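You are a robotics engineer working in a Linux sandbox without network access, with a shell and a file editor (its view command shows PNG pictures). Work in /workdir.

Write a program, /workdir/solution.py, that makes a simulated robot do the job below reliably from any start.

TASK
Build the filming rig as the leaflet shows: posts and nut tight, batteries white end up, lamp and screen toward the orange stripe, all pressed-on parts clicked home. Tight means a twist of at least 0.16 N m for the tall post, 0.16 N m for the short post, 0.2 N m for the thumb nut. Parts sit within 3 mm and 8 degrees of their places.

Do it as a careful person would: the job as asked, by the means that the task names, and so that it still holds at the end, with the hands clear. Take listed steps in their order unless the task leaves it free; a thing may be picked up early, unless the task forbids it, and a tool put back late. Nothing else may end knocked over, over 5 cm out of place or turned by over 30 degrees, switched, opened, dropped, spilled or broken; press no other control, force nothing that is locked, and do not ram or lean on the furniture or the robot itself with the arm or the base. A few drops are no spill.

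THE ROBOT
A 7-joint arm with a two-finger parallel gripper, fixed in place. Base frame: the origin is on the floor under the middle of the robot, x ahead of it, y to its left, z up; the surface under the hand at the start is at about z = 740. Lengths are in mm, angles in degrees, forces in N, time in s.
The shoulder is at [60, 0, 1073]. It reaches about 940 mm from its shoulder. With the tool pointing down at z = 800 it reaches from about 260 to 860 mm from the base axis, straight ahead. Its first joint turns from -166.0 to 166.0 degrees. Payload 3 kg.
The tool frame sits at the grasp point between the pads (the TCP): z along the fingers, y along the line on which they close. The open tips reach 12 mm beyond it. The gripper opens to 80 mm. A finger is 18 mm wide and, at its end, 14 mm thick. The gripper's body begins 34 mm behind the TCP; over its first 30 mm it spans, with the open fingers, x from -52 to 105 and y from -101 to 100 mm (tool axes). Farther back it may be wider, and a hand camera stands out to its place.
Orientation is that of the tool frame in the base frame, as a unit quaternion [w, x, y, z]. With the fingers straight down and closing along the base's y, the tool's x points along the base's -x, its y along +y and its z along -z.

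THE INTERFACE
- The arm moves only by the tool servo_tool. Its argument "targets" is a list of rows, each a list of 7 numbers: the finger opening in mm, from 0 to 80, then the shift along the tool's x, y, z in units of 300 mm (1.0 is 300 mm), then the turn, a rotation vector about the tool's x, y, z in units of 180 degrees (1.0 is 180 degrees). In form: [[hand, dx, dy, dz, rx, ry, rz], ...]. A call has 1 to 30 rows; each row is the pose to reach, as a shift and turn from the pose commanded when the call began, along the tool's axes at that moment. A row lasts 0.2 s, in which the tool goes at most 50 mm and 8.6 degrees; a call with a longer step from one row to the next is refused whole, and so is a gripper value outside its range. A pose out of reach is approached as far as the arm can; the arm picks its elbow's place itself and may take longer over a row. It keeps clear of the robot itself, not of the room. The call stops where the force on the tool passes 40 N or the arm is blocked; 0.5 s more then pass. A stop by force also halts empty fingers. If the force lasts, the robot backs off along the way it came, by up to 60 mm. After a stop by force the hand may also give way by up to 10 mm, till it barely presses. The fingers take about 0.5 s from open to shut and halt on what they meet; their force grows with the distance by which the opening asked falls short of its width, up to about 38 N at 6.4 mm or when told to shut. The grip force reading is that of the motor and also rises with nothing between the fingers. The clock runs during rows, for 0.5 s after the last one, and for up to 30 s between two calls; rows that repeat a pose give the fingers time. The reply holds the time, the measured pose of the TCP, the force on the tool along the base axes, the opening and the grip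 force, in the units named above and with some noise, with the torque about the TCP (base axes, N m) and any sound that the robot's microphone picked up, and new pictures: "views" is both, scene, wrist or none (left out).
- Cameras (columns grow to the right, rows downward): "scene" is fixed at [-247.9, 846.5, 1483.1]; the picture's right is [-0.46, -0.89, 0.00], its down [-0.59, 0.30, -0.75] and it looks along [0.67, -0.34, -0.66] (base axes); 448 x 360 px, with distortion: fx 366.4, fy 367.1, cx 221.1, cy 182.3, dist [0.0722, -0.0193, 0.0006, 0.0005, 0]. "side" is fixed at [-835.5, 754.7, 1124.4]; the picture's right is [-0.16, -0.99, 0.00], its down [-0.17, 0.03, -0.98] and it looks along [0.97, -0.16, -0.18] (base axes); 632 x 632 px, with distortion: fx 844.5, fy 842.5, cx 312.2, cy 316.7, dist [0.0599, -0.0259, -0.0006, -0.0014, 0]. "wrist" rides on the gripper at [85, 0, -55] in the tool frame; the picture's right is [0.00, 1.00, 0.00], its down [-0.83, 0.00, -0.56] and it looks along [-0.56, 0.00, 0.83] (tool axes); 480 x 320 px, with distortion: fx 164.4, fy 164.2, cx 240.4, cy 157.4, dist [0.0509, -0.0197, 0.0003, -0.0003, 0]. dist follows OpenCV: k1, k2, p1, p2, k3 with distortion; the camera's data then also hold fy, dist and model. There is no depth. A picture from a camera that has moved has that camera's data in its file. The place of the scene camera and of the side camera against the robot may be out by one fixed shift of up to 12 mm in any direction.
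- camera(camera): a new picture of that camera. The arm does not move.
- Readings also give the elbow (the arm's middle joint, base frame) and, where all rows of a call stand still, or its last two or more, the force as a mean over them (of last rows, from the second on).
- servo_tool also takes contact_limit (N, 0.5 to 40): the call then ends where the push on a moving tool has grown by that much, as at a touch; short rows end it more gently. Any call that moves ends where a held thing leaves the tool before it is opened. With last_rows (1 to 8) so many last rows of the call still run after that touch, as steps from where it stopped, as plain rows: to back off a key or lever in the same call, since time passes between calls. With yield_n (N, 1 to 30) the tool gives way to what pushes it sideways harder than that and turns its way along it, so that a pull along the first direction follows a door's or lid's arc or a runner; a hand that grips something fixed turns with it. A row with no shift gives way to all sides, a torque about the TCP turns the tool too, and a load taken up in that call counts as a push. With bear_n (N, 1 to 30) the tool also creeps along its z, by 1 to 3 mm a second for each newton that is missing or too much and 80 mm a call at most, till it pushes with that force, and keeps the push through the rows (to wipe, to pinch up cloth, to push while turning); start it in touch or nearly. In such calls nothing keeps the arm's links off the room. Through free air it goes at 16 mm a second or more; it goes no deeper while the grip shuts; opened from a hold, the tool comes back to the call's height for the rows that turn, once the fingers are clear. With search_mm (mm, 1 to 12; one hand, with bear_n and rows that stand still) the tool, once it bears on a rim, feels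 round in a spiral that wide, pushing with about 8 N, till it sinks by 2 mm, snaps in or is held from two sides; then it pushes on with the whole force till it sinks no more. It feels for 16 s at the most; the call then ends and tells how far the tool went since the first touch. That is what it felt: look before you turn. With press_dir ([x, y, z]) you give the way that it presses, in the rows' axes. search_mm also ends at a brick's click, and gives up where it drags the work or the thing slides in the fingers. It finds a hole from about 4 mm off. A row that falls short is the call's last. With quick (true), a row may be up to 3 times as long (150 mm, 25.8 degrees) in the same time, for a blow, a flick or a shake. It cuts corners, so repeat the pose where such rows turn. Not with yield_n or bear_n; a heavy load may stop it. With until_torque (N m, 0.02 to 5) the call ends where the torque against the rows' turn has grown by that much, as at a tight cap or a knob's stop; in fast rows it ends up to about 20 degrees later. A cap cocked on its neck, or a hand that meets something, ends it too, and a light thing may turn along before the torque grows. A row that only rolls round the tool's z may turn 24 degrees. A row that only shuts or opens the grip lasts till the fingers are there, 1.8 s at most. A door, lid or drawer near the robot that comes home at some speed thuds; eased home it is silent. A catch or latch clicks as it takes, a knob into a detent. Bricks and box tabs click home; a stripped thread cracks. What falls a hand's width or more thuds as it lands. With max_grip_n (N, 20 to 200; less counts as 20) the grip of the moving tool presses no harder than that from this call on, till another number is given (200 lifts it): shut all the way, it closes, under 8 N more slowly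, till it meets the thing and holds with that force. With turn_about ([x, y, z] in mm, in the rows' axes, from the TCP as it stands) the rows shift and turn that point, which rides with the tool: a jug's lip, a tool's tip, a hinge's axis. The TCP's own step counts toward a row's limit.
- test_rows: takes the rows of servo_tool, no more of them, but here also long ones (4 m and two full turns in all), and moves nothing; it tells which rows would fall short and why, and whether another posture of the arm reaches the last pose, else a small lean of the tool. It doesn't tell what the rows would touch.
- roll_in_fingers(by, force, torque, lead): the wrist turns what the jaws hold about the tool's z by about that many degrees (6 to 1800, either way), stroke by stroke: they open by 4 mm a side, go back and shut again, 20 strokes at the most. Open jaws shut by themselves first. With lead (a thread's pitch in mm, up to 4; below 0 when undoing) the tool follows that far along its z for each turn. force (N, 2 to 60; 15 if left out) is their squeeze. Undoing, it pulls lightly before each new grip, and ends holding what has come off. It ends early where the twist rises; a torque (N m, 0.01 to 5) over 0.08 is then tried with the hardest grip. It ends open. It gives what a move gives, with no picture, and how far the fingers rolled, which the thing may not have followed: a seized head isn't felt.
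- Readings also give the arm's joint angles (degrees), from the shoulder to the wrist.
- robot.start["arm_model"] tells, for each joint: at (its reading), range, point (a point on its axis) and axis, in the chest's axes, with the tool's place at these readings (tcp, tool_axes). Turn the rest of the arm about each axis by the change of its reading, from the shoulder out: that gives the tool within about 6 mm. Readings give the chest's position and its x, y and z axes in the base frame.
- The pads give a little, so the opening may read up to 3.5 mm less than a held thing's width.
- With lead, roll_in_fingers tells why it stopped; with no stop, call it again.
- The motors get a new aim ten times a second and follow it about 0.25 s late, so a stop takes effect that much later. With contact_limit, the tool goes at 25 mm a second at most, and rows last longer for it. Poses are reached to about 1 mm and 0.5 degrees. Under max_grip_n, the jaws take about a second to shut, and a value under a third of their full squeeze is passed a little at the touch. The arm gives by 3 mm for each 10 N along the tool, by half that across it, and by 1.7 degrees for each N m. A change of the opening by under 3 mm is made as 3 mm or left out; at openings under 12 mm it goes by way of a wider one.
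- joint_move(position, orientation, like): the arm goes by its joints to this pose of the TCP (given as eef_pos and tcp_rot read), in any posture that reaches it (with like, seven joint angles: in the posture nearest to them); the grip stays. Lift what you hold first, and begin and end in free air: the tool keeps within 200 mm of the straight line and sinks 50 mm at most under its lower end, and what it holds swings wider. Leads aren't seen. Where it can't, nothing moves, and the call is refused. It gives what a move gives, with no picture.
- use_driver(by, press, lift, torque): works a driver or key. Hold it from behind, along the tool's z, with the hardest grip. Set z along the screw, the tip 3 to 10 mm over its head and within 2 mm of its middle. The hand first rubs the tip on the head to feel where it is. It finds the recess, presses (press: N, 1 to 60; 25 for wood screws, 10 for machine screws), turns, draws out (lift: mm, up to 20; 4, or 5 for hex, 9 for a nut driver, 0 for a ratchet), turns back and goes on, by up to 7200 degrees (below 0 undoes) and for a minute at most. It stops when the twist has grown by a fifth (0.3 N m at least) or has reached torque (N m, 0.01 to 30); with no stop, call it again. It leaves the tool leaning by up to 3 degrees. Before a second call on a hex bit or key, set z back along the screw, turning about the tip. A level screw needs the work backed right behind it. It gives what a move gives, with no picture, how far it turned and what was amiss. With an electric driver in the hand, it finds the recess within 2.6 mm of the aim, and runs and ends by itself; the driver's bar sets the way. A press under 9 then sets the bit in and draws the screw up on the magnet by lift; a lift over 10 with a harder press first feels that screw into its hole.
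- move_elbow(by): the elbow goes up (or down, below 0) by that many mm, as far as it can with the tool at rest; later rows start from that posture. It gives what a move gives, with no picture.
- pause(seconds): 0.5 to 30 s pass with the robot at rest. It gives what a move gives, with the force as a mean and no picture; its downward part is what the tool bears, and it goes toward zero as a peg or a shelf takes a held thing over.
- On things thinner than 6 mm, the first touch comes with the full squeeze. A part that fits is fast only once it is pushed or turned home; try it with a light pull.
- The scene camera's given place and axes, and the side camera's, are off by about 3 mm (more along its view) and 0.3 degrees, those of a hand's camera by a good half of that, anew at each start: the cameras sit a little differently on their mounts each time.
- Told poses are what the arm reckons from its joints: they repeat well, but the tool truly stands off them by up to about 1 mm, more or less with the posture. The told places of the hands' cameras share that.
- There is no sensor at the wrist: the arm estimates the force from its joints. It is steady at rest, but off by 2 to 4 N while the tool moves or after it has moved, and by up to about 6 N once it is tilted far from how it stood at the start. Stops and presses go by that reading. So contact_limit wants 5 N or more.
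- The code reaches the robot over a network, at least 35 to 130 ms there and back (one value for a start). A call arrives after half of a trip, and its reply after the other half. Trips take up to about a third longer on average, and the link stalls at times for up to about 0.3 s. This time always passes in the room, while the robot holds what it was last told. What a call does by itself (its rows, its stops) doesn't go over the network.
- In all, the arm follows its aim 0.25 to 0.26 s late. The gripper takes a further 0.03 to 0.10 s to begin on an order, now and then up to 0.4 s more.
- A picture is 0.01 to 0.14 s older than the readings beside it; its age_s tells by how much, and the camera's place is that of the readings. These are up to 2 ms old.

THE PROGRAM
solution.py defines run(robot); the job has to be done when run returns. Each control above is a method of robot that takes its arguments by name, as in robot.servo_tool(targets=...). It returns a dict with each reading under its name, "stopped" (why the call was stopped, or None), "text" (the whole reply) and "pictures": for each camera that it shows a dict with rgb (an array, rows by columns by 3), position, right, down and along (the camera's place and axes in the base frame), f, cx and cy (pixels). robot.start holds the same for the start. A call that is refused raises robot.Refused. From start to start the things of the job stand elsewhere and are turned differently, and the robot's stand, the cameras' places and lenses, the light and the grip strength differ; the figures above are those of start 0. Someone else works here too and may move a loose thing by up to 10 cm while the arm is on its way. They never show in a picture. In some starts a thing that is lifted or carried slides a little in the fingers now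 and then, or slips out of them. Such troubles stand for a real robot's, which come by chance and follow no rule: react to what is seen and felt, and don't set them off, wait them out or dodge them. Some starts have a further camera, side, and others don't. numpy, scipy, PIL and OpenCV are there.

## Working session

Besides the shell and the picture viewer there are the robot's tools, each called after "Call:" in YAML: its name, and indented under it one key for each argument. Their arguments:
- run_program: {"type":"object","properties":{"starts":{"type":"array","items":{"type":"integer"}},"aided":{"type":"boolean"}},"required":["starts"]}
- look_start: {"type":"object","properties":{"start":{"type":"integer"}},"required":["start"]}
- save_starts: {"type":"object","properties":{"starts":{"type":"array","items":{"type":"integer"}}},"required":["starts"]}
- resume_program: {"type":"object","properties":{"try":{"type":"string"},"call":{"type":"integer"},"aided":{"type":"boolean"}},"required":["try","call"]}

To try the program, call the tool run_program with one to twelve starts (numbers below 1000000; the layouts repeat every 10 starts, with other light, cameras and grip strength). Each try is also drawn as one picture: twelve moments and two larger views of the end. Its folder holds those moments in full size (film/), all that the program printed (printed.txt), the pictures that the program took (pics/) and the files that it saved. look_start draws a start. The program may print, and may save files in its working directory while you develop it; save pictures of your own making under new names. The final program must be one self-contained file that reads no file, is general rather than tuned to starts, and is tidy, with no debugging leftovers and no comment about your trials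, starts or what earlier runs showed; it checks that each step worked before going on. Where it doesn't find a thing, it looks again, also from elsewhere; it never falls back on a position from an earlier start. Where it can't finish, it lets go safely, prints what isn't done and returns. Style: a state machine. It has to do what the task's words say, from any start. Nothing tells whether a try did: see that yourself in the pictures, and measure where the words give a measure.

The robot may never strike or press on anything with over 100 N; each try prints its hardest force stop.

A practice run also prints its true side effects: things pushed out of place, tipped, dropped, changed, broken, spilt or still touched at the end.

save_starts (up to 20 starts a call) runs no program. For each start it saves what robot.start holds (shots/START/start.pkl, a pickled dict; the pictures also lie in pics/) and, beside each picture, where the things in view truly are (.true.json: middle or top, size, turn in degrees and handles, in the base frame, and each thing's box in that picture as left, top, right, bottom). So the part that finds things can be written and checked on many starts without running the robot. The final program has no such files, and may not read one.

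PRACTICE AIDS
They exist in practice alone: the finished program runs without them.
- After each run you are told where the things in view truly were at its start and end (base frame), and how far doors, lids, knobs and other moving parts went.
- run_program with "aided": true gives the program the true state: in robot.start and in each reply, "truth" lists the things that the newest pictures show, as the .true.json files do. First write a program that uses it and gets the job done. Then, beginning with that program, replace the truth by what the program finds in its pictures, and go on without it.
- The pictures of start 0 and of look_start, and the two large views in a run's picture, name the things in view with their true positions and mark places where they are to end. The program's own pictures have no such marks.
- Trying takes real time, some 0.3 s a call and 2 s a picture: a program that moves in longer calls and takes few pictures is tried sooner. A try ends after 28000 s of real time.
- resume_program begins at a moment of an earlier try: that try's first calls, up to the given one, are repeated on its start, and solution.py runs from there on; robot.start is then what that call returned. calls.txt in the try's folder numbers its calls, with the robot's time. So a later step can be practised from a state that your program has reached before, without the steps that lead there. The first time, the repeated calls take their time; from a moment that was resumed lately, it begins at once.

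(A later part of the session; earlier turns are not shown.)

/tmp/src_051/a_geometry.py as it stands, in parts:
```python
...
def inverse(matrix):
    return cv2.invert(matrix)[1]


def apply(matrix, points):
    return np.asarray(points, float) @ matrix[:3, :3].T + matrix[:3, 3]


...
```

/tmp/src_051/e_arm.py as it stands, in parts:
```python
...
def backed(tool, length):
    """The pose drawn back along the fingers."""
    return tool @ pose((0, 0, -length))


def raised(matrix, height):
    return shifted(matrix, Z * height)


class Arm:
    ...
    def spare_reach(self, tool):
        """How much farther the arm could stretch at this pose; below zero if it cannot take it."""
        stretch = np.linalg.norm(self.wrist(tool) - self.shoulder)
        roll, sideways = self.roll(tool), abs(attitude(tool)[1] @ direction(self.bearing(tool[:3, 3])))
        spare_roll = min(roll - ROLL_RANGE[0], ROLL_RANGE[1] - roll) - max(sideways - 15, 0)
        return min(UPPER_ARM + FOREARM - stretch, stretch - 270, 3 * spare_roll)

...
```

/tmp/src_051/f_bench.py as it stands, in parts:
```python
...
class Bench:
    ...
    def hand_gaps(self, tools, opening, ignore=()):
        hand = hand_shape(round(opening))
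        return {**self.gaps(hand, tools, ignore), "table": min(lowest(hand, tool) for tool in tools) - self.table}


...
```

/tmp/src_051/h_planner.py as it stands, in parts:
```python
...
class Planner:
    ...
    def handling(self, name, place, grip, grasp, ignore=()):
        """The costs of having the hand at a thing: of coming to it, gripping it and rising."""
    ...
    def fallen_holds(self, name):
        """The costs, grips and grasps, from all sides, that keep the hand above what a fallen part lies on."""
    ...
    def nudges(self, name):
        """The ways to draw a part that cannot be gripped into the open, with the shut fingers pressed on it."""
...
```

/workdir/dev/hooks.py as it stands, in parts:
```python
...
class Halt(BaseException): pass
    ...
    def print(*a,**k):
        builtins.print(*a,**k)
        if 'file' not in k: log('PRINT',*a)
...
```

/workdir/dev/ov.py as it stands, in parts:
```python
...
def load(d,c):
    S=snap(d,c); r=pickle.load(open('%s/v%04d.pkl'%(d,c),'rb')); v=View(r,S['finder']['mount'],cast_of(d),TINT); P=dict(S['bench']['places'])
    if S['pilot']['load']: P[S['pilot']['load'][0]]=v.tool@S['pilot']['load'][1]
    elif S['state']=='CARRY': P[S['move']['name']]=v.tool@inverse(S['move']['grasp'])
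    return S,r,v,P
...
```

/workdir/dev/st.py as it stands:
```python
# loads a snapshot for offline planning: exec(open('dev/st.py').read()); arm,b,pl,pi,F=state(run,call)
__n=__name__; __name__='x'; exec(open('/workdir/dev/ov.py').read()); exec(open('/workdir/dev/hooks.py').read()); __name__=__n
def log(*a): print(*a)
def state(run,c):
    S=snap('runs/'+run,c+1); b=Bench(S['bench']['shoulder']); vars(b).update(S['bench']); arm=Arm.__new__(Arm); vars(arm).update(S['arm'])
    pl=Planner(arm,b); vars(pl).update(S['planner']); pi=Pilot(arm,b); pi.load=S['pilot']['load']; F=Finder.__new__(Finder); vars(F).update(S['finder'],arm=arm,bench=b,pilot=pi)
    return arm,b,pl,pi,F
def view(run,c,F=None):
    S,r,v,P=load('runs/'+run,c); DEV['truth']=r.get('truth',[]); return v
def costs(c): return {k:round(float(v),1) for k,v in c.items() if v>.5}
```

```bash
cd /workdir; cat src/g_finder.py; cat dev/hooks.py | head -120
```

```text
# ---------------------------------------------------------------- finding things

CONVINCING, FAINT = 0.23, 0.13  # the evidence needed for a thing at a new place, and at its known place
YAW_STEPS = {"plate": 4, "leaflet": 6, "block": 10, "lamp": 10, "cradle": 10}


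@dataclass(frozen=True)
class Guess:
    """A place at which a missing thing may be."""
    evidence: float
    place: np.ndarray
    edges: float = 0  # how many edge points of the pictures it explains
    base: str = None

    def weighted(self, factor):
        return replace(self, evidence=self.evidence * factor)


NO_GUESS = Guess(0, np.eye(4))


def best_guess(guesses):
    """The guess with the most evidence; of those that come close to it, one that explains more is preferred."""
    most = max(guess.evidence for guess in guesses)
    return max((guess for guess in guesses if guess.evidence >= 0.8 * most),
               key=lambda guess: guess.evidence * np.cbrt(guess.edges))


class Finder:
    """Keeps the bench's places true with the cameras."""

    def __init__(self, arm, bench, pilot):
        self.arm, self.bench, self.pilot = arm, bench, pilot
        self.mount = np.eye(4)
        self.needed = dict.fromkeys(STEPS, CONVINCING)  # for a fallen part; less after each search in vain
        self.cast = colour_cast(arm.reading["pictures"]["wrist"]["rgb"])
        scene = View(arm.reading, self.mount, colour_cast(arm.reading["pictures"]["scene"]["rgb"]), camera="scene")
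        self.tint = scene.tint
        bench.note(scene)
        self.bearing = self._bearing_of_job(scene)

    def _bearing_of_job(self, scene):
        """The way from the shoulder to the orange and wooden things that the fixed camera sees."""
        cells = self.bench.cells + Z * (self.bench.table + 10)
        pixels, visible = scene.project(cells)
        visible &= (depth_in(self.bench.rim, cells) > 0) & (np.linalg.norm(cells - self.arm.shoulder, axis=1) < 1050)
        weights = scene.at(scene.colours["orange"], pixels[visible]) + 1e-4
        return self.arm.bearing(np.average(cells[visible], axis=0, weights=weights))

    def look(self):
        reading = {**self.arm.reading, **self.arm.robot.camera(camera="wrist")}
        view = View(reading, self.mount, self.cast, self.tint)
        saw(reading, view)  #dev
        if not self.pilot.load:
            self.bench.note(view)
        return view

    def look_from(self, tools):
        views = []
        for tool in tools:
            if self.pilot.route(tool, 80):
                with contextlib.suppress(OutOfReach):
                    self.pilot.travel(tool, 80)
                views.append(self.look())
        return views

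    def stations(self, radius, height, sides, roll=0):
        """Poses on an arc round the shoulder, as far as they are free."""
        return self.free(tool_at(self.arm.spot(bearing, radius, self.bench.table + height), bearing + roll)
                         for bearing in self.bearing + np.array(sides))

    def free(self, tools):
        return [tool for tool in tools if self.pilot.clearance([tool], 80) > 20]

    def overview(self, turned=0):
        return (self.look_from(self.stations(400, 340, (turned - 20, turned, turned + 20)))
                + self.look_from(self.stations(520, 340, (turned - 12, turned + 12)))
                + self.look_from(self.stations(560, 250, np.arange(30, -31, -15) + turned)))

    def far_views(self, turned=0):
        return (self.look_from(self.stations(750, 250, np.array((-30, -15, 0, 15)) + turned, 80))
                + self.look_from(self.stations(750, 250, np.array((15, 30)) + turned, -80)))

    def survey(self):
        """Finds all things, and the camera's true mount from how the pictures agree on them."""
        views = [self.look()]
        for tool in self.stations(520, 340, (0, -10, 10, -20, 20))[:1]:
            self.arm.fly(self.arm.sweep(self.arm.aim, tool))
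        for turned in (0, 40, -40):
            views = views[-10:] + self.overview(turned)
            self.search(("plate", "leaflet"), views)
            if "plate" in self.bench.places and "leaflet" in self.bench.places:
                break
        else:
            raise Trouble("the plate and the leaflet were not found")
        plate = self.bench.places["plate"]
        self.bearing = self.arm.bearing(plate[:3, 3])
        views += self.far_views()
        round_plate = [tool_at(apply(plate, spot), self.bearing + roll, lean) for spot, roll, lean in (
            ((70, -40, 190), -70, 10), ((60, -60, 165), 0, 15), ((-60, -70, 165), -20, 25), ((-80, -40, 190), 40, 0),
            ((0, -50, 180), 95, 10), ((0, -20, 210), 165, 0))]
        close = self.look_from(map(self.arm.within_reach, self.free(round_plate)))
        self.calibrate(["plate"], close, views)
        self.search(LOOSE, views + close)
        self.calibrate([name for name in LOOSE if name in self.bench.places and name != "leaflet"], views + close)

    def calibrate(self, names, views, others=()):
        """Corrects the camera's mount and the table's height by these things; the other views get the mount too."""
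        before = self.bench.places[names[0]][2, 3]
        self.mount, places = calibrate(views, self.bench.things(names), self.bench.others(names))
        rise = places[0][2, 3] - before
        self.bench.table += rise
        for name in [name for name in self.bench.places if name not in self.bench.bases]:
            motion = places[names.index(name)] @ inverse(self.bench.places[name]) if name in names else pose(Z * rise)
            self.bench.move(name, motion)
        for view in others:
            view.mount = self.mount
        log("mount", self.mount[:3, 3].round(2), "table %.2f" % self.bench.table)  #dev

    def search(self, names, views, middle=None, radius=620):
        """Searches the pictures for those of the things that are missing, within radius of middle."""
        bench = self.bench
        if middle is None:
            middle = self.arm.shoulder + direction(self.bearing) * 680
        views = [view.knowing(bench.others()) for view in views]
        volume = Volume(views, bench.others(["leaflet"]), middle - radius, middle + radius, bench.table,
                        lambda cells: bench.is_open(cells) & (np.hypot(*(cells - middle)[:, :2].T) < radius))
        for name in [name for name in names if name in bench.missing]:
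            yaws = [0] if name in ROUND else range(0, 360, YAW_STEPS.get(name, 15))
            places = volume.likely_places(SHAPES[name], LEANING if name == "leaflet" else np.eye(4), yaws)
            places = (place for place in itertools.islice(places, 150) if self.has_room(name, place, 12))
            judged = []
            while len(judged) in (0, 12, 24) and all(guess.evidence < 1.7 * CONVINCING for guess in judged):
                judged += [self.judge(name, place, views) for place in itertools.islice(places, 12)] or [NO_GUESS]
            best = best_guess(judged)
            if best.evidence:
                pivot = pose(apply(best.place, SHAPES[name].middle))
                retries = [pivot @ upright(yaw=180) @ inverse(pivot) @ best.place]
                if best.evidence < 2 * CONVINCING:
                    retries += [shifted(best.place, 5 * direction(side)) for side in range(0, 360, 90)]
                best = best_guess([best, *(self.judge(name, place, views) for place in retries)])
            log("search", name, "%.2f:" % best.evidence + " ".join("%.2f" % g.evidence for g in judged), off(name, best.place))  #dev
            if best.evidence > CONVINCING:
                bench.regain(name, best.place)

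    def judge(self, name, place, views, tipping=0):
        """The guess that comes of fitting a missing thing near place."""
        things = [(SHAPES[member], place @ inside) for member, inside in self.bench.missing[name].items()]
        views = sorted(views, key=lambda view: distance(view.camera, place))[:6]
        freedom = (15, 15, tipping / 2, tipping, tipping, 0 if name in ROUND and abs(place[2, 2]) > 0.9 else 15)
        pivot = pose(apply(place, SHAPES[name].middle))
        fit = fit_things(things, views, pivot, freedom, self.bench.others(), (7, 5, 3, 2, 1.5))
        return Guess(fit.evidence, fit.motion @ place, fit.edges).weighted(self.has_room(name, fit.motion @ place, 4))

    def best_lie(self, name, views, middle, radius):
        """The guess near middle that best explains the pictures of a fallen part."""
        bench, shape = self.bench, SHAPES[name]
        if len(views) < 2:
            return NO_GUESS
        for other in filter(bench.is_loose, list(bench.places)):  # the falling part may have knocked these
            if np.hypot(*(bench.places[other][:3, 3] - middle)[:2]) < radius + SHAPES[other].radius:
                self.refit(other, views)
        views = [view.knowing(bench.others()) for view in views]
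        offsets = np.array(list(itertools.product(np.arange(-radius, radius + 1, 4.5), repeat=2)))
        spots = bench.surface(middle + np.c_[offsets, np.zeros(len(offsets))][np.hypot(*offsets.T) <= radius])
        spots = spots[bench.is_open(spots)]
        found = [NO_GUESS]
        for rest, tipping in itertools.product(rests(name), (0, 10)):
            top = apply(rest, shape.middles[0])[2] + np.abs(rest[2, :3]) @ shape.halves[0]
            taken = spots[sum(view.table_share(spots + top * Z) > 0.7 for view in views) < len(views) - 1]
            lies = [upright(yaw=yaw) @ lie for lie in (leanings(name, rest) if tipping else [rest])
                    for yaw in ((0,) if name in ROUND and abs(lie[2, 2]) > 0.99 else range(0, 360, 12))]
            places = itertools.islice(likely_lies(shape, lies, taken, views), 40) if len(taken) else ()
            places = (place for place in places
                      if self.has_room(name, place, 8) and (not tipping or bench.touches(name, place, 10)))
            for guess in (self.judge(name, place, views, tipping) for place in itertools.islice(places, 4)):
                found.append(guess.weighted(0.95 * bench.touches(name, guess.place, 3)) if tipping else guess)
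        for base, home in bench.holders(name):
            if np.hypot(*(home[:3, 3] - middle)[:2]) < radius + 30:
                fit = self.fit_in_holder(name, home, base, views, bench.others(), 30)
                found.append(Guess(1.1 * fit.evidence, fit.motion @ home, fit.edges, base))
        found = [guess.weighted(np.mean([view.isolation(shape, guess.place) for view in views])) for guess in found]
        log("lie", name, len(spots), "(%d %d r%d)" % (*middle[:2], radius), " ".join("%.2f" % g.evidence for g in found[1:] if g.evidence > .1), lie_off(name, best_guess(found)))  #dev
        return best_guess(found)

    def examine(self, name, place, earlier=0):
        """Finds from near by just how a part lies that is about at place; tells whether it is there.

        earlier is the evidence that other pictures have given for that place.
        """
        bench, shape = self.bench, SHAPES[name]
        for _ in range(3):
            middle = apply(place, shape.middle)
            bench.put(name, place)
            views = self.look_from(self.pilot.viewpoints(middle, shape.radius + 70, 4, [name]))
            bench.mislay(name, middle)
            guess = self.best_lie(name, views, middle, 25 + shape.radius / 2)
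            evidence, place = guess.evidence, guess.place
            if evidence > FAINT and np.linalg.norm(apply(place, shape.middle) - middle) < 5:
                evidence = max(evidence, (evidence + earlier) / 2)
            if evidence < FAINT or np.linalg.norm(apply(place, shape.middle) - middle) < 20:
                break
        if evidence > self.needed[name]:
            bench.regain(name, place)
            bench.put(name, place, guess.base)
        return name in bench.places

    def seek(self, name, start):
        """Goes over the table, outward from start, until it finds a part that may lie in any way."""
        bench = self.bench
        tiles = start + np.array([(x + y % 2 / 2, y * 0.87, 0) for x in range(-6, 7) for y in range(-6, 7)]) * 210
        tiles = [tile for tile in tiles if bench.is_open(tile + 50 * np.array([X, -X, Y, -Y])).any()]
        for tile in sorted(tiles, key=lambda tile: np.linalg.norm(tile - start))[:14]:
            views = self.look_from(self.pilot.viewpoints(bench.surface(tile[None])[0] + 20 * Z, 190, 4))
            guess = self.best_lie(name, views, tile, 135)
            if guess.evidence > FAINT and self.examine(name, guess.place, guess.evidence):
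                return
        self.needed[name] = max(self.needed[name] - 0.04, FAINT)
        bench.mislay(name, start + np.r_[np.random.default_rng().uniform(-60, 60, 2), 0])

    def has_room(self, name, place, overlap):
        """Whether the thing could stand there, given how far it may seem to overlap with others."""
        points = apply(place, SHAPES[name].cloud[::3])
        return points[:, 2].min() > self.bench.table - overlap and all(
            shape.gap(apply(inverse(other), points)).min() > -min(overlap, 0.7 * shape.halves.min(1).max())
            for shape, other in self.bench.others(["leaflet"]) if shape.radius > 0.55 * SHAPES[name].radius)

    @staticmethod
    def fit_in_holder(name, place, base, views, blockers, play=0):
        """Fits a part that may stick above its seat, or lean, wedge and slide by play in its slot in the block."""
        if name not in IN_SLOTS or base != "block":
            return best_fit([(SHAPES[name], place)], views, place, (1.5, 1.5, 4, 2, 2, 0 if name in ROUND else 3),
                            blockers, [(0, 0, z, 0, 0, 0) for z in (0, 6, 12)])
        slides = range(-play, play + 1, 6)
        fits = [best_fit([(SHAPES[name], place)], views, place, freedom, blockers,
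                         [(x, 0, z, tilt, 0, 0) for x in slides for tilt in tilts])
                for z, tilts, freedom in ((0, (0, -2, 2, -4, 4, -6, 6), (3, 0.5, 0, 1, 0, 0.5)),
                                          (13, (-26, -18, 18, 26), (3, 2, 2, 4, 2, 1)))[:2 if play > 20 else 1]]
        return max(fits, key=lambda fit: fit.evidence)

    def refit(self, name, views, slack=5.0):
        """Corrects the place of a thing and of all that it carries; tells whether the pictures show it there."""
        bench, group, place = self.bench, self.bench.group(name), self.bench.places[name]
        blockers = bench.others(group)
        if self.pilot.load:
            blockers.append((SHAPES[self.pilot.load[0]], views[-1].tool @ self.pilot.load[1]))
        if name in IN_SLOTS and name in bench.bases:
            fit = self.fit_in_holder(name, place, bench.bases[name], views, blockers, 6 * int(slack // 6))
        else:
            freedom = (slack, slack, 0, 0, 0, 0 if name in ROUND and abs(place[2, 2]) > 0.9 else slack)
            starts = [UNMOVED, (0, 0, 0, 0, 0, 180)] if name == "clamp" and bench.stands(name) else [UNMOVED]
            fit = max((best_fit(bench.things(group), views, upright(*place[:3, 3]), freedom, blockers, starts, reaches)
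                       for reaches in ((2, 2, 1.5), (4, 3, 2, 1.5), (8, 5, 3, 2, 1.5))[:3 if slack > 4 else 2]),
                      key=lambda fit: fit.evidence)
        log("refit", name, told(fit, bench.places[name]), off(name, fit.motion @ bench.places[name]))  #dev
        if fit.evidence > FAINT:
            bench.move(name, fit.motion)
        return fit.evidence > FAINT

    def views_of(self, name):
        """Pictures of a thing's upper part from two sides."""
        shape, place = SHAPES[name], self.bench.places[name]
        target = apply(place, (*shape.middle[:2], 0.8 * shape.high[2]))
        return self.look_from(self.pilot.viewpoints(target, shape.radius, 2, self.bench.group(name)))

    def locate(self, name):
        """Looks at a thing on the table from two sides, and farther round if it is not where it was."""
        views, last = self.views_of(name), self.bench.places[name][:3, 3]
        if not self.refit(name, views):
            self.bench.lose(name)
            views += self.look_from(self.pilot.viewpoints(last + 30 * Z, 200, 3))
            self.search([name], views, last, 170 + SHAPES[name].radius)
        if name in self.bench.missing and name in STEPS:
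            self.bench.mislay(name, last)

    def hunt(self):
        """Looks for what is missing: near where it was last seen, then over the whole table."""
        bench, turned = self.bench, np.random.default_rng().uniform(-8, 8)
        for name, spot in list(bench.last_seen.items()):
            self.seek(name, spot)
        if bench.missing:
            self.search(LOOSE, self.overview(turned) + self.far_views(turned))
        for name in [name for name in bench.missing if name in STEPS and name not in bench.last_seen]:
            self.seek(name, self.arm.shoulder + direction(self.bearing) * 680)

    def vanished(self, view):
        """The things on the table at whose places the picture shows bare table."""
        bench, gone = self.bench, []
        for name in [name for name in bench.places if name not in bench.bases and name != "leaflet"]:
            group, place = bench.group(name), bench.places[name]
            if distance(place, view.camera) < 400 and view.project(place[None, :3, 3], border=15)[1][0]:
                bare = colour_match(bench.things(group), [view], bench.others(group), "table")
                bare > 0.3 and log("bare", name, "%.2f" % bare, off(name, bench.places[name]))  #dev
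                gone += [name] if bare > 0.6 else []
        return gone

    def follow_slide(self, view):
        """Corrects the held part's pose if the picture shows that it has slid in the fingers."""
        name, held = self.pilot.load
        shape, place, down = SHAPES[name], view.tool @ held, -view.tool[2, :3] * (1, 0, 1)
        fit = best_fit([(shape, place)], [view], view.tool, (1, 0.7, 2, 0.3, 0.5, 0.3), (),
                       [(*down * drop, 0, 0, 0) for drop in range(0, 25, 2)])
        unmoved = best_fit([(shape, place)], [view], view.tool, (1, 0.7, 0.5, 0.3, 0.5, 0.3), (), [UNMOVED])
        log("held", name, told(fit, place, view.tool), "s0 %.2f c0 %.2f" % (unmoved.support, unmoved.colour), "w%.1f" % self.arm.width, off(name, place), off(name, fit.motion @ place))  #dev
        clearer = fit.seen > 35 and fit.support > max(0.33, unmoved.support + 0.17)
        if clearer and distance(fit.motion @ place, place) > 1.5:
            log("SLID", name, off(name, fit.motion @ place))  #dev
            self.pilot.load = name, inverse(view.tool) @ fit.motion @ place
# development hooks: logging, truth comparison, state snapshots
import pickle,os,sys,time,glob
NAMES={'rig plate':'plate','phone cradle':'cradle','smartphone':'phone','lamp filter':'filter','thumb nut':'nut','video lamp':'lamp','battery cover':'cover','top clamp':'clamp','microphone holder':'holder','parts block':'block'}
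DEV=dict(truth=[],robot=None,t0=time.time(),last=None)
def ncall(): return DEV['robot']._n-1+DEV.get('offset',0)
def log(*a,quiet=False):
    with open('log.txt','a') as f: print('#%d'%ncall(),*a,file=f)
def saw(reading,view):
    DEV['truth']=reading.get('truth') or []
    pickle.dump(reading,open('v%04d.pkl'%ncall(),'wb'))
def show(P): return '%s yaw %.1f tilt %.1f'%(P[:3,3].round(1),yaw_of(P),tilt_of(P))
def off(name,P):
    key='battery' if 'battery' in name and name!='cover' else name
    c=[t for t in DEV['truth'] if NAMES.get(t['name'],t['name'])==key]
    if not c: return ''
    m=apply(P,SHAPES[name].middle); t=min(c,key=lambda t:np.linalg.norm(m-t['centre']))
    return 'ERR(%.1f %.1f %.1f%s%s)'%(*(m-t['centre']),'' if name in ROUND else ' y%.1f'%wrap(yaw_of(P)-t['yaw'],180 if name in REVERSIBLE else 360),' t%d/%.0f'%(t['tilt'],tilt_of(P)) if t['tilt'] or tilt_of(P)>1 else '')
def told(fit,place,frame=None):
    F=pose(place[:3,3]) if frame is None else frame; D=inverse(F)@fit.motion@F
    return 's%.2f n%d c%.2f d(%.1f %.1f %.1f|%.1f %.1f %.1f)'%(fit.support,fit.seen,fit.colour,*D[:3,3],*Rotation.from_matrix(D[:3,:3]).as_rotvec(degrees=True))
class Halt(BaseException): pass
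def report(e):
    import traceback
    if not isinstance(e,Trouble): log('PRINT CRASH',traceback.format_exc()[-900:].replace('\n',' | '))
def halt(): raise Halt()
def snapshot(b,state):
    d=dict(state=state.name,call=ncall())
    for k in ('arm','bench','pilot','finder','planner',''):
        o=getattr(b,k) if k else b
        d[k]={a:v for a,v in vars(o).items() if a not in('arm','bench','pilot','finder','planner','robot','cells','move','reading')}
    d['move']=b.move and {**vars(b.move),'kind':b.move.kind.name,'grip':vars(b.move.grip)}
    d['tint']=b.finder.tint; d['planner']['failed']=[]; d['time']=b.arm.reading['time']; d['pos']=b.arm.reading['eef_pos']
    pickle.dump(d,open('s%04d_%s.pkl'%(ncall(),state.name),'wb'))
def restore(b,f):
    d=pickle.load(open(f,'rb'))
    for k in ('arm','bench','pilot','finder','planner',''): vars(getattr(b,k) if k else b).update(d[k])
    if b.bench.rim is None: b.bench.rim=b.bench.walls
    m=d['move']; b.move=m and Move(**{**m,'kind':Kind[m['kind']],'grip':Grip(**m['grip'])})
    return State[d['state']]
def entering(b,state):
    snapshot(b,state)
    if state.name in('PLAN','RECOVER','FINISH'): log('==',state.name,b.part,'real %.0fs'%(time.time()-DEV['t0']),'sim %.0f'%b.arm.reading['time'])
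    if state.name=='PLAN' and b.part==DEV.get('until'): halt()
def gym(spec):
    rng=np.random.default_rng(int.from_bytes(os.urandom(4),'little')); names=[n for n in STEPS if (n in spec.split(',') if spec[0]>'9' else rng.random()<float(spec))]
    names=[n for n in names if n!='phone' or 'phone' in spec]; log('GYM',names); travel=Pilot.travel
    def dropping(self,goal,opening=None):
        if not self.load or self.load[0] not in names: return travel(self,goal,opening)
        n=self.load[0]; names.remove(n); arm=self.arm; way=self.route(goal,arm.width); way=[p for a,b in zip([arm.aim,*way],way) for p in line(a,b,45,8.3) if distance(a,b)>.5 or not np.allclose(a,b,atol=.01)]
        k=int(rng.integers(0,max(1,min(len(way)-2,20))))
        if k>8: arm.follow(way[:k-6]); way=way[k-6:]; k=6
        way=(way+way[-1:]*3)[:k+3]; rel=[inverse(arm.aim)@p for p in way]; w=min(arm.width+14,80)
        rows=[[0 if i<k else w,*(r[:3,3]/300).tolist(),*(Rotation.from_matrix(r[:3,:3]).as_rotvec()/np.pi).tolist()] for i,r in enumerate(rel)]
        arm.call('servo_tool',targets=rows); arm.aim=arm.tool; arm.hold(2,w); arm.hold(1,0); log('DROP',n,'row',k,'foot %.0f'%((arm.tool@self.load[1])[2,3]-self.bench.table),'w',arm.width)
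        raise Trouble('dropped on purpose')
    Pilot.travel=dropping
def dev_run(robot,resume=None,until=None,drops=None):
    DEV.update(robot=robot,until=until)
    if drops: gym(drops)
    global print
    import builtins
    def print(*a,**k):
        builtins.print(*a,**k)
        if 'file' not in k: log('PRINT',*a)
    try:
        if resume:
            Finder.__init__=lambda s,a,b,p:vars(s).update(arm=a,bench=b,pilot=p)
            b=Builder(robot); st=restore(b,resume); DEV['offset']=pickle.load(open(resume,'rb'))['call']+1; b.run(st)
        else: Builder(robot).run()
    except Halt: print('halted')
def lie_off(name,g): e,P,base=g.evidence,g.place,g.base; return '=> %.2f up(%.2f %.2f %.2f) at(%.0f %.0f %.0f) %s %s'%(e,*P[2,:3],*apply(P,SHAPES[name].middle),base or '',off(name,P))
```

```bash
cd /workdir; sed -n '/#161/,/#238/p' runs/051_start6329/log.txt | cut -c1-200 | head -80; cat dev/crop.py
```

```text
#161 lie tall post 319 (298 727 r45) 0.21 0.23 0.18 0.10 0.15 0.13 0.13 0.13 => 0.21 up(-0.00 1.00 -0.00) at(309 746 753)  ERR(-0.8 0.2 0.4 t91/90)
#169 refit lamp s0.67 n1513 c0.78 d(-0.1 -0.4 0.0|-0.0 0.0 0.2) ERR(-0.7 0.2 0.9 y0.4)
#169 lie tall post 319 (309 746 r45) 0.24 0.28 0.25 0.16 0.16 0.13 0.12 => 0.28 up(0.00 1.00 0.00) at(307 747 753)  ERR(-3.5 0.9 0.4 t91/90)
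#169 == PLAN tall post real 412s sim 421
#169 MOVE TURN tall post (0, 0, 45) lean 60 {'grip': 4, 'strain': 2, 'reach': 4, 'lean': 15}
#171 bare tall post 0.70 ERR(-3.5 0.9 0.4 t91/90)
#171 refit tall post s0.27 n159 c0.25 d(3.5 -0.6 0.0|-0.0 -0.0 -0.1) ERR(0.1 0.4 0.4 t91/90)
#175 refit tall post s0.36 n280 c1.00 d(1.1 -0.3 0.0|0.0 0.0 -0.2) ERR(-2.3 0.7 0.4 t91/90)
#175 == PLAN tall post real 420s sim 444
#175 MOVE TURN tall post (0, 0, 45) lean 60 {'grip': 2, 'strain': 2, 'lamp': 3, 'table': 4, 'reach': 5, 'lean': 15}
#178 bare tall post 0.67 ERR(-2.3 0.7 0.4 t91/90)
#178 refit tall post s0.29 n156 c0.26 d(3.2 -1.6 -0.0|-0.0 -0.0 -1.3) ERR(1.1 -0.1 0.4 t91/90)
#182 refit tall post s0.35 n280 c1.00 d(1.0 -0.2 0.0|0.0 0.0 0.1) ERR(-1.3 0.4 0.4 t91/90)
#182 == PLAN tall post real 429s sim 465
#182 MOVE TURN tall post (0, 0, 45) lean 60 {'grip': 4, 'strain': 2, 'lamp': 2, 'reach': 4, 'lean': 15}
#185 bare tall post 0.70 ERR(-1.3 0.4 0.4 t91/90)
#185 refit tall post s0.28 n158 c0.23 d(2.1 -0.3 0.0|-0.0 -0.0 -0.2) ERR(0.8 0.2 0.4 t91/90)
#189 refit tall post s0.35 n279 c1.00 d(-0.1 -0.1 0.0|0.0 0.0 -0.2) ERR(-1.4 0.4 0.4 t91/90)
#189 == PLAN tall post real 438s sim 486
#189 MOVE TURN tall post (0, 0, 45) lean 60 {'grip': 2, 'strain': 2, 'lamp': 4, 'table': 4, 'reach': 5, 'lean': 15}
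#192 bare tall post 0.69 ERR(-1.4 0.4 0.4 t91/90)
#192 refit tall post s0.27 n158 c0.21 d(2.4 -0.4 0.0|-0.0 -0.0 -0.3) ERR(1.0 0.1 0.4 t91/90)
#196 refit tall post s0.38 n280 c1.00 d(0.1 0.0 0.0|0.0 0.0 0.2) ERR(-1.4 0.3 0.4 t91/90)
#196 == PLAN tall post real 447s sim 506
#196 MOVE TURN tall post (0, 0, 45) lean 60 {'grip': 4, 'strain': 2, 'lamp': 2, 'reach': 4, 'lean': 15}
#199 bare tall post 0.67 ERR(-1.4 0.3 0.4 t91/90)
#199 refit tall post s0.29 n158 c0.27 d(1.7 -0.3 -0.0|-0.0 -0.0 -0.3) ERR(0.4 0.2 0.4 t91/90)
#203 refit tall post s0.38 n280 c1.00 d(-0.2 -0.1 0.0|0.0 0.0 0.0) ERR(-1.5 0.2 0.4 t91/90)
#203 == PLAN tall post real 457s sim 528
#203 MOVE TURN tall post (0, 0, 45) lean 60 {'grip': 2, 'strain': 2, 'lamp': 3, 'table': 4, 'reach': 4, 'lean': 15}
#206 bare tall post 0.67 ERR(-1.5 0.2 0.4 t91/90)
#206 refit tall post s0.33 n160 c0.24 d(-10.6 2.9 -0.0|0.0 0.0 -0.3) ERR(-12.1 3.3 0.4 t91/90)
#210 refit tall post s0.39 n281 c1.00 d(0.2 0.3 0.0|0.0 0.0 0.3) ERR(-1.4 0.3 0.4 t91/90)
#210 == PLAN tall post real 466s sim 548
#210 MOVE TURN tall post (0, 0, 45) lean 60 {'grip': 4, 'strain': 2, 'reach': 4, 'lean': 15}
#213 bare tall post 0.69 ERR(-1.4 0.3 0.4 t91/90)
#213 refit tall post s0.29 n159 c0.24 d(2.2 -0.7 0.0|-0.0 -0.0 -0.6) ERR(1.0 0.1 0.4 t91/90)
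#217 refit tall post s0.35 n280 c1.00 d(-0.2 -0.1 0.0|0.0 0.0 -0.2) ERR(-1.5 0.4 0.4 t91/90)
#217 == PLAN tall post real 476s sim 569
#217 MOVE TURN tall post (0, 0, 45) lean 60 {'grip': 2, 'strain': 2, 'lamp': 3, 'table': 4, 'reach': 4, 'lean': 15}
#220 bare tall post 0.67 ERR(-1.5 0.4 0.4 t91/90)
#220 refit tall post s0.29 n158 c0.26 d(2.6 -0.2 0.0|-0.0 -0.0 0.3) ERR(1.1 0.0 0.4 t91/90)
#224 refit tall post s0.37 n280 c1.00 d(-0.0 -0.1 0.0|0.0 0.0 -0.1) ERR(-1.5 0.4 0.4 t91/90)
#224 == PLAN tall post real 490s sim 590
#224 PRINT tall post, plan: no way to go on was found
#224 == RECOVER tall post real 493s sim 590
#230 refit plate s0.79 n640 c0.86 d(-0.2 0.0 -0.0|-0.0 -0.0 0.0) ERR(-0.7 0.6 1.3 y0.4)
#238 refit lamp s0.63 n1505 c0.79 d(-0.0 0.0 0.0|-0.0 0.0 -0.2) ERR(-0.8 0.2 0.9 y0.2)
# raw crops round the truth of a part: python3 dev/crop.py name run:call[,call] ...
exec(open('/workdir/dev/st.py').read())
n=sys.argv[1]; rows=[]
for a in sys.argv[2:]:
    run,cs=a.split(':'); ims=[]
    for c in [k for k in (int(f[-8:-4]) for f in sorted(glob.glob('runs/'+run+'/v*.pkl'))) if k<=int(cs)][-4:]:
        S,r,v,P=load('runs/'+run,c); t=[t for t in r['truth'] if NAMES.get(t['name'],t['name'])==n.replace('left ','').replace('right ','')]
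        m=np.array(t[0]['centre']) if t else apply(P[n],SHAPES[n].middle); s=float(os.environ.get("S",2.5)); w=int(os.environ.get('W',75))
        u=v.project(m[None])[0][0]; x,y=int(np.clip(u[0]-w,0,480-2*w)*s),int(np.clip(u[1]-w,0,320-2*w)*s)
        ims.append(cv2.resize(np.asarray(r["pictures"]["wrist"]["rgb"])[...,::-1].astype("uint8"),None,fx=s,fy=s,interpolation=cv2.INTER_CUBIC)[y:y+int(2*w*s),x:x+int(2*w*s)])
    rows.append(np.hstack(ims))
cv2.imwrite('pics/a.png',np.vstack(rows))
```

```bash
cd /workdir; export OMP_NUM_THREADS=1 OPENBLAS_NUM_THREADS=1; W=90 S=2 python3 dev/crop.py "tall post" 051_start6329:178; grep -c "bare " runs/04[4-9]*/log.txt runs/05*/log.txt | grep -v ":0" | head -40; grep -h " bare " runs/04[4-9]*/log.txt runs/05*/log.txt | awk '{print}' | cut -c1-90 | grep -v "tall post 0.6[79]" | head -60
```

```text
runs/045_start110/log.txt:1
runs/045_start116/log.txt:1
runs/045_start90/log.txt:3
runs/045_start97/log.txt:2
runs/046_start125/log.txt:1
runs/047_start132/log.txt:1
runs/048_start141/log.txt:1
runs/048_start142/log.txt:1
runs/048_start143/log.txt:1
runs/048_start144/log.txt:3
runs/050_start205/log.txt:1
runs/050_start5310/log.txt:1
runs/050_start5311/log.txt:1
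runs/050_start5314/log.txt:1
runs/050_start5315/log.txt:1
runs/051_start6323/log.txt:1
runs/051_start6326/log.txt:1
runs/051_start6329/log.txt:8
#106 bare tall post 0.41 ERR(-0.3 0.9 1.0 t90/90)
#392 bare cover 0.57 ERR(21.3 -29.2 1.2 y18.9)
#129 bare tall post 0.44 ERR(0.4 -0.6 0.5 t90/90)
#163 bare tall post 0.35 ERR(0.4 -0.6 0.5 t90/90)
#400 bare clamp 1.00 ERR(94.5 25.6 0.5 y9.6)
#46 bare lamp 0.33 ERR(-52.8 -58.0 0.6 y-5.5)
#75 bare lamp 0.60 ERR(-52.8 -58.0 0.6 y-5.5)
#108 bare short post 1.00 ERR(-32.2 86.6 0.4)
#98 bare short post 1.00 ERR(-60.8 -71.0 0.2)
#181 bare clamp 1.00 ERR(53.0 -57.5 1.1 y10.3)
#164 bare nut 1.00 ERR(67.8 -52.5 0.6)
#382 bare holder 0.30 ERR(2.2 -3.0 1.1)
#68 bare lamp 0.56 ERR(-8.8 -79.6 1.0 y-5.7)
#121 bare windscreen 0.31 ERR(0.2 0.4 0.1)
#202 bare lamp 0.80 ERR(-8.8 -79.6 1.0 y-5.7)
#177 bare nut 1.00 ERR(-69.9 40.5 -0.1)
#182 bare nut 1.00 ERR(49.7 -16.0 1.4)
#172 bare clamp 0.98 ERR(72.5 55.6 1.2 y-50.6)
#379 bare holder 0.99 ERR(-8.8 -57.8 1.0)
#106 bare short post 1.00 ERR(-16.8 92.9 0.1)
#251 bare clamp 1.00 ERR(-24.3 49.6 1.1 y7.6)
#120 bare tall post 0.33 ERR(-0.8 -0.5 -1.9 t90/90)
#171 bare tall post 0.70 ERR(-3.5 0.9 0.4 t91/90)
#185 bare tall post 0.70 ERR(-1.3 0.4 0.4 t91/90)
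```

View /workdir/pics/a.png

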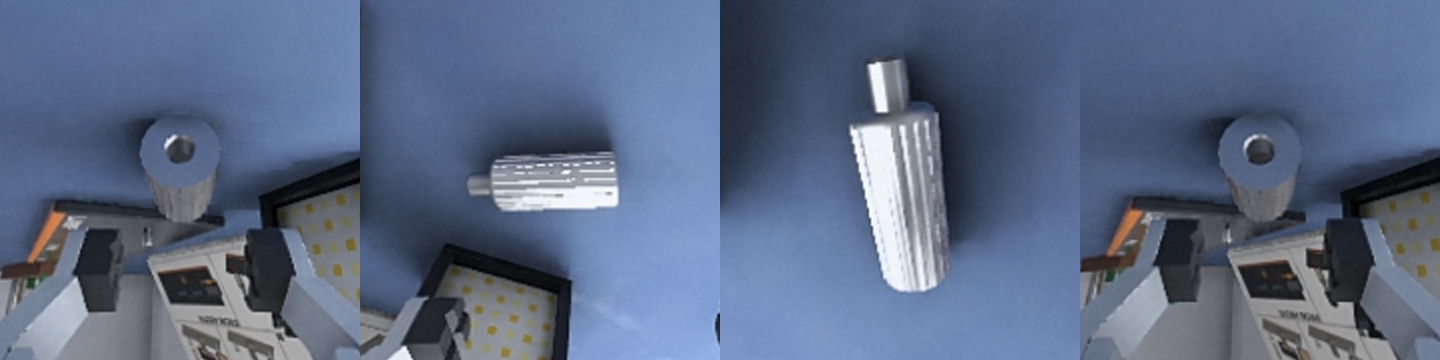

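```bash
cd /workdir; export OMP_NUM_THREADS=1 OPENBLAS_NUM_THREADS=1; cat > /tmp/v.py <<'E'
exec(open('/workdir/dev/st.py').read())
rows=[]
for run,c in (('051_start6320',484),('051_start6326',571),('051_start6322',418)):
    cs=[k for k in (int(f[-8:-4]) for f in sorted(glob.glob('runs/'+run+'/v*.pkl'))) if k<=c][-3:]
    rows.append(np.hstack([np.asarray(pickle.load(open('runs/%s/v%04d.pkl'%(run,k),'rb'))['pictures']['wrist']['rgb'])[...,::-1] for k in cs]))
cv2.imwrite('pics/a.png',np.vstack(rows))
E
python3 /tmp/v.py
```

```text
(no output)
```

View /workdir/pics/a.png

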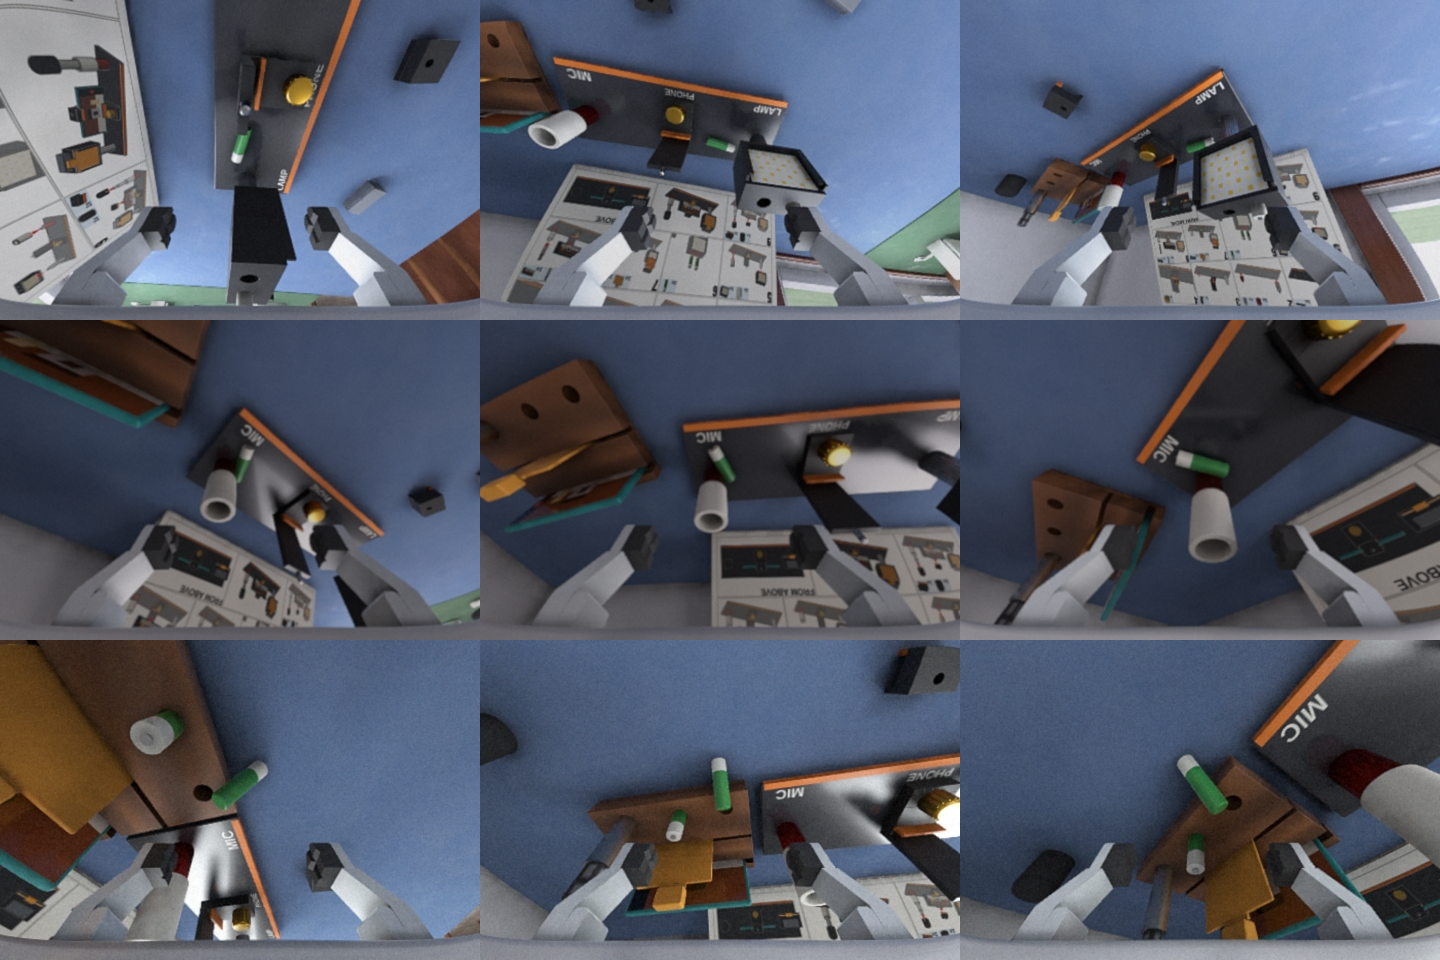

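```bash
cd /workdir; export OMP_NUM_THREADS=1 OPENBLAS_NUM_THREADS=1; cat > /tmp/v.py <<'E'
exec(open('/workdir/dev/st.py').read())
for run,c in (('051_start6320',484),('051_start6326',571)):
    arm,b,pl,pi,F=state(run,c); n='right battery'; P=b.places[n]; rel=inverse(b.places['plate'])@P
    print(run,'rel',rel[:3,3].round(),'axis',rel[:3,2].round(2),'shoulder in plate',apply(inverse(b.places['plate']),arm.shoulder).round(), 'leaflet',(inverse(b.places['plate'])@b.places['leaflet'])[:3,3].round())
    H=list(pl.fallen_holds(n)); C=Counter(); res=[]
    for cs,g,gr in H:
        h=pl.handling(n,P,g,gr); why=tuple(sorted(k for k,v in h.items() if v>=25)); C[why]+=1
        tool=P@gr
        gaps=b.hand_gaps([backed(tool,l) for l in (0,17,34)]+[raised(tool,20),raised(tool,45)],g.opening,[n])
        res.append((min(gaps.values()),g.point,g.across,(inverse(b.places['plate'])@tool)[:3,2].round(2),{k:round(v,1) for k,v in gaps.items() if v<5},round(arm.spare_reach(tool))))
    print(len(H),C.most_common(8))
    for r in sorted(res,key=lambda r:-r[0])[:8]: print('  ',r)
    ms=list(pl.nudges(n)); print('nudges',len(ms),Counter(tuple(sorted(k for k,v in m.costs.items() if v>=25)) for m in ms).most_common(6))
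E
python3 /tmp/v.py
```

```text
051_start6320 rel [-49.  21.  18.] axis [-0.99  0.16 -0.  ] shoulder in plate [  63. -731.  332.] leaflet [-14. 143.   4.]
144 [(('reach',), 76), (('cradle', 'lamp', 'left battery', 'tall post'), 24), (('cradle', 'lamp'), 23), (('cradle', 'lamp', 'tall post'), 9), (('lamp',), 5), (('lamp', 'left battery', 'tall post'), 4), (('cradle',), 3)]
   (np.float64(-8.46823011273964), (0, 0, 25), None, array([-0.13,  0.02, -0.99]), {'plate': np.float64(2.8), 'cradle': np.float64(-7.3), 'lamp': np.float64(-8.5), 'left battery': np.float64(3.0)}, -11)
   (np.float64(-8.46823011273981), (0, 0, 25), None, array([-0.13,  0.02, -0.99]), {'plate': np.float64(2.4), 'cradle': np.float64(-7.3), 'lamp': np.float64(-8.5), 'left battery': np.float64(3.0)}, -11)
   (np.float64(-8.703339076521118), (0, 0, 35), None, array([-0.26,  0.04, -0.97]), {'plate': np.float64(2.4), 'cradle': np.float64(-7.3), 'lamp': np.float64(-8.7), 'left battery': np.float64(3.0)}, -13)
   (np.float64(-8.914555115732142), (0, 0, 5), None, array([-0.13,  0.02, -0.99]), {'plate': np.float64(2.8), 'cradle': np.float64(-2.1), 'lamp': np.float64(-8.9)}, 46)
   (np.float64(-8.972881203279783), (0, 0, 5), None, array([-0.13,  0.02, -0.99]), {'plate': np.float64(2.4), 'cradle': np.float64(-2.5), 'lamp': np.float64(-9.0)}, 46)
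   (np.float64(-9.564257491183241), (0, 0, 44), None, array([-0.38,  0.06, -0.92]), {'plate': np.float64(2.4), 'cradle': np.float64(-7.3), 'lamp': np.float64(-9.6), 'left battery': np.float64(3.0)}, -32)
   (np.float64(-9.67574561654802), (0, 0, 15), None, array([-0.13,  0.02, -0.99]), {'plate': np.float64(2.4), 'cradle': np.float64(-7.3), 'lamp': np.float64(-9.7), 'left battery': np.float64(3.0)}, -9)
   (np.float64(-9.6859927508856), (0, 0, 15), None, array([-0.13,  0.02, -0.99]), {'plate': np.float64(2.8), 'cradle': np.float64(-7.3), 'lamp': np.float64(-9.7), 'left battery': np.float64(3.0)}, -9)
nudges 0 []
051_start6326 rel [114.  14.  17.] axis [ 0.35 -0.94  0.02] shoulder in plate [  62. -750.  335.] leaflet [-60. 144.   4.]
102 [(('reach',), 50), (('holder', 'short post'), 19), (('holder', 'plate', 'short post'), 11), (('holder', 'phone'), 10), (('holder',), 8), (('holder', 'phone', 'short post'), 3), (('holder', 'phone', 'plate', 'short post'), 1)]
   (np.float64(-0.21783916363790823), (0, 0, 24.5), 'z', array([ 0.34,  0.11, -0.94]), {'plate': np.float64(1.6), 'holder': np.float64(-0.2)}, 79)
   (np.float64(-6.21180373160079), (0, 0, 44), None, array([-0.02, -0.03, -1.  ]), {'plate': np.float64(1.6), 'phone': np.float64(-6.2), 'holder': np.float64(-4.5)}, -30)
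   (np.float64(-6.21180373160079), (0, 0, 44), None, array([-0.02, -0.03, -1.  ]), {'plate': np.float64(2.7), 'phone': np.float64(-6.2), 'holder': np.float64(-4.5)}, -30)
   (np.float64(-6.288906999422352), (0, 0, 35), None, array([-0.07,  0.1 , -0.99]), {'plate': np.float64(1.6), 'phone': np.float64(-5.1), 'short post': np.float64(2.2), 'holder': np.float64(-6.3)}, -29)
   (np.float64(-6.288906999422466), (0, 0, 35), None, array([-0.07,  0.1 , -0.99]), {'plate': np.float64(1.6), 'phone': np.float64(-5.1), 'short post': np.float64(2.2), 'holder': np.float64(-6.3)}, -29)
   (np.float64(-6.289732664646907), (0, 0, 24.5), 'z', array([ 0.22,  0.07, -0.97]), {'plate': np.float64(1.6), 'holder': np.float64(-6.3)}, 71)
   (np.float64(-8.753575985838367), (0, 0, 25), None, array([-0.12,  0.22, -0.97]), {'plate': np.float64(1.6), 'phone': np.float64(-3.9), 'short post': np.float64(-6.0), 'holder': np.float64(-8.8)}, -28)
   (np.float64(-10.269391402643475), (0, 0, 5), None, array([ 0.11, -0.38, -0.92]), {'plate': np.float64(-4.0), 'short post': np.float64(-7.5), 'cradle': np.float64(-9.3), 'holder': np.float64(-10.3)}, -47)
nudges 0 []
```

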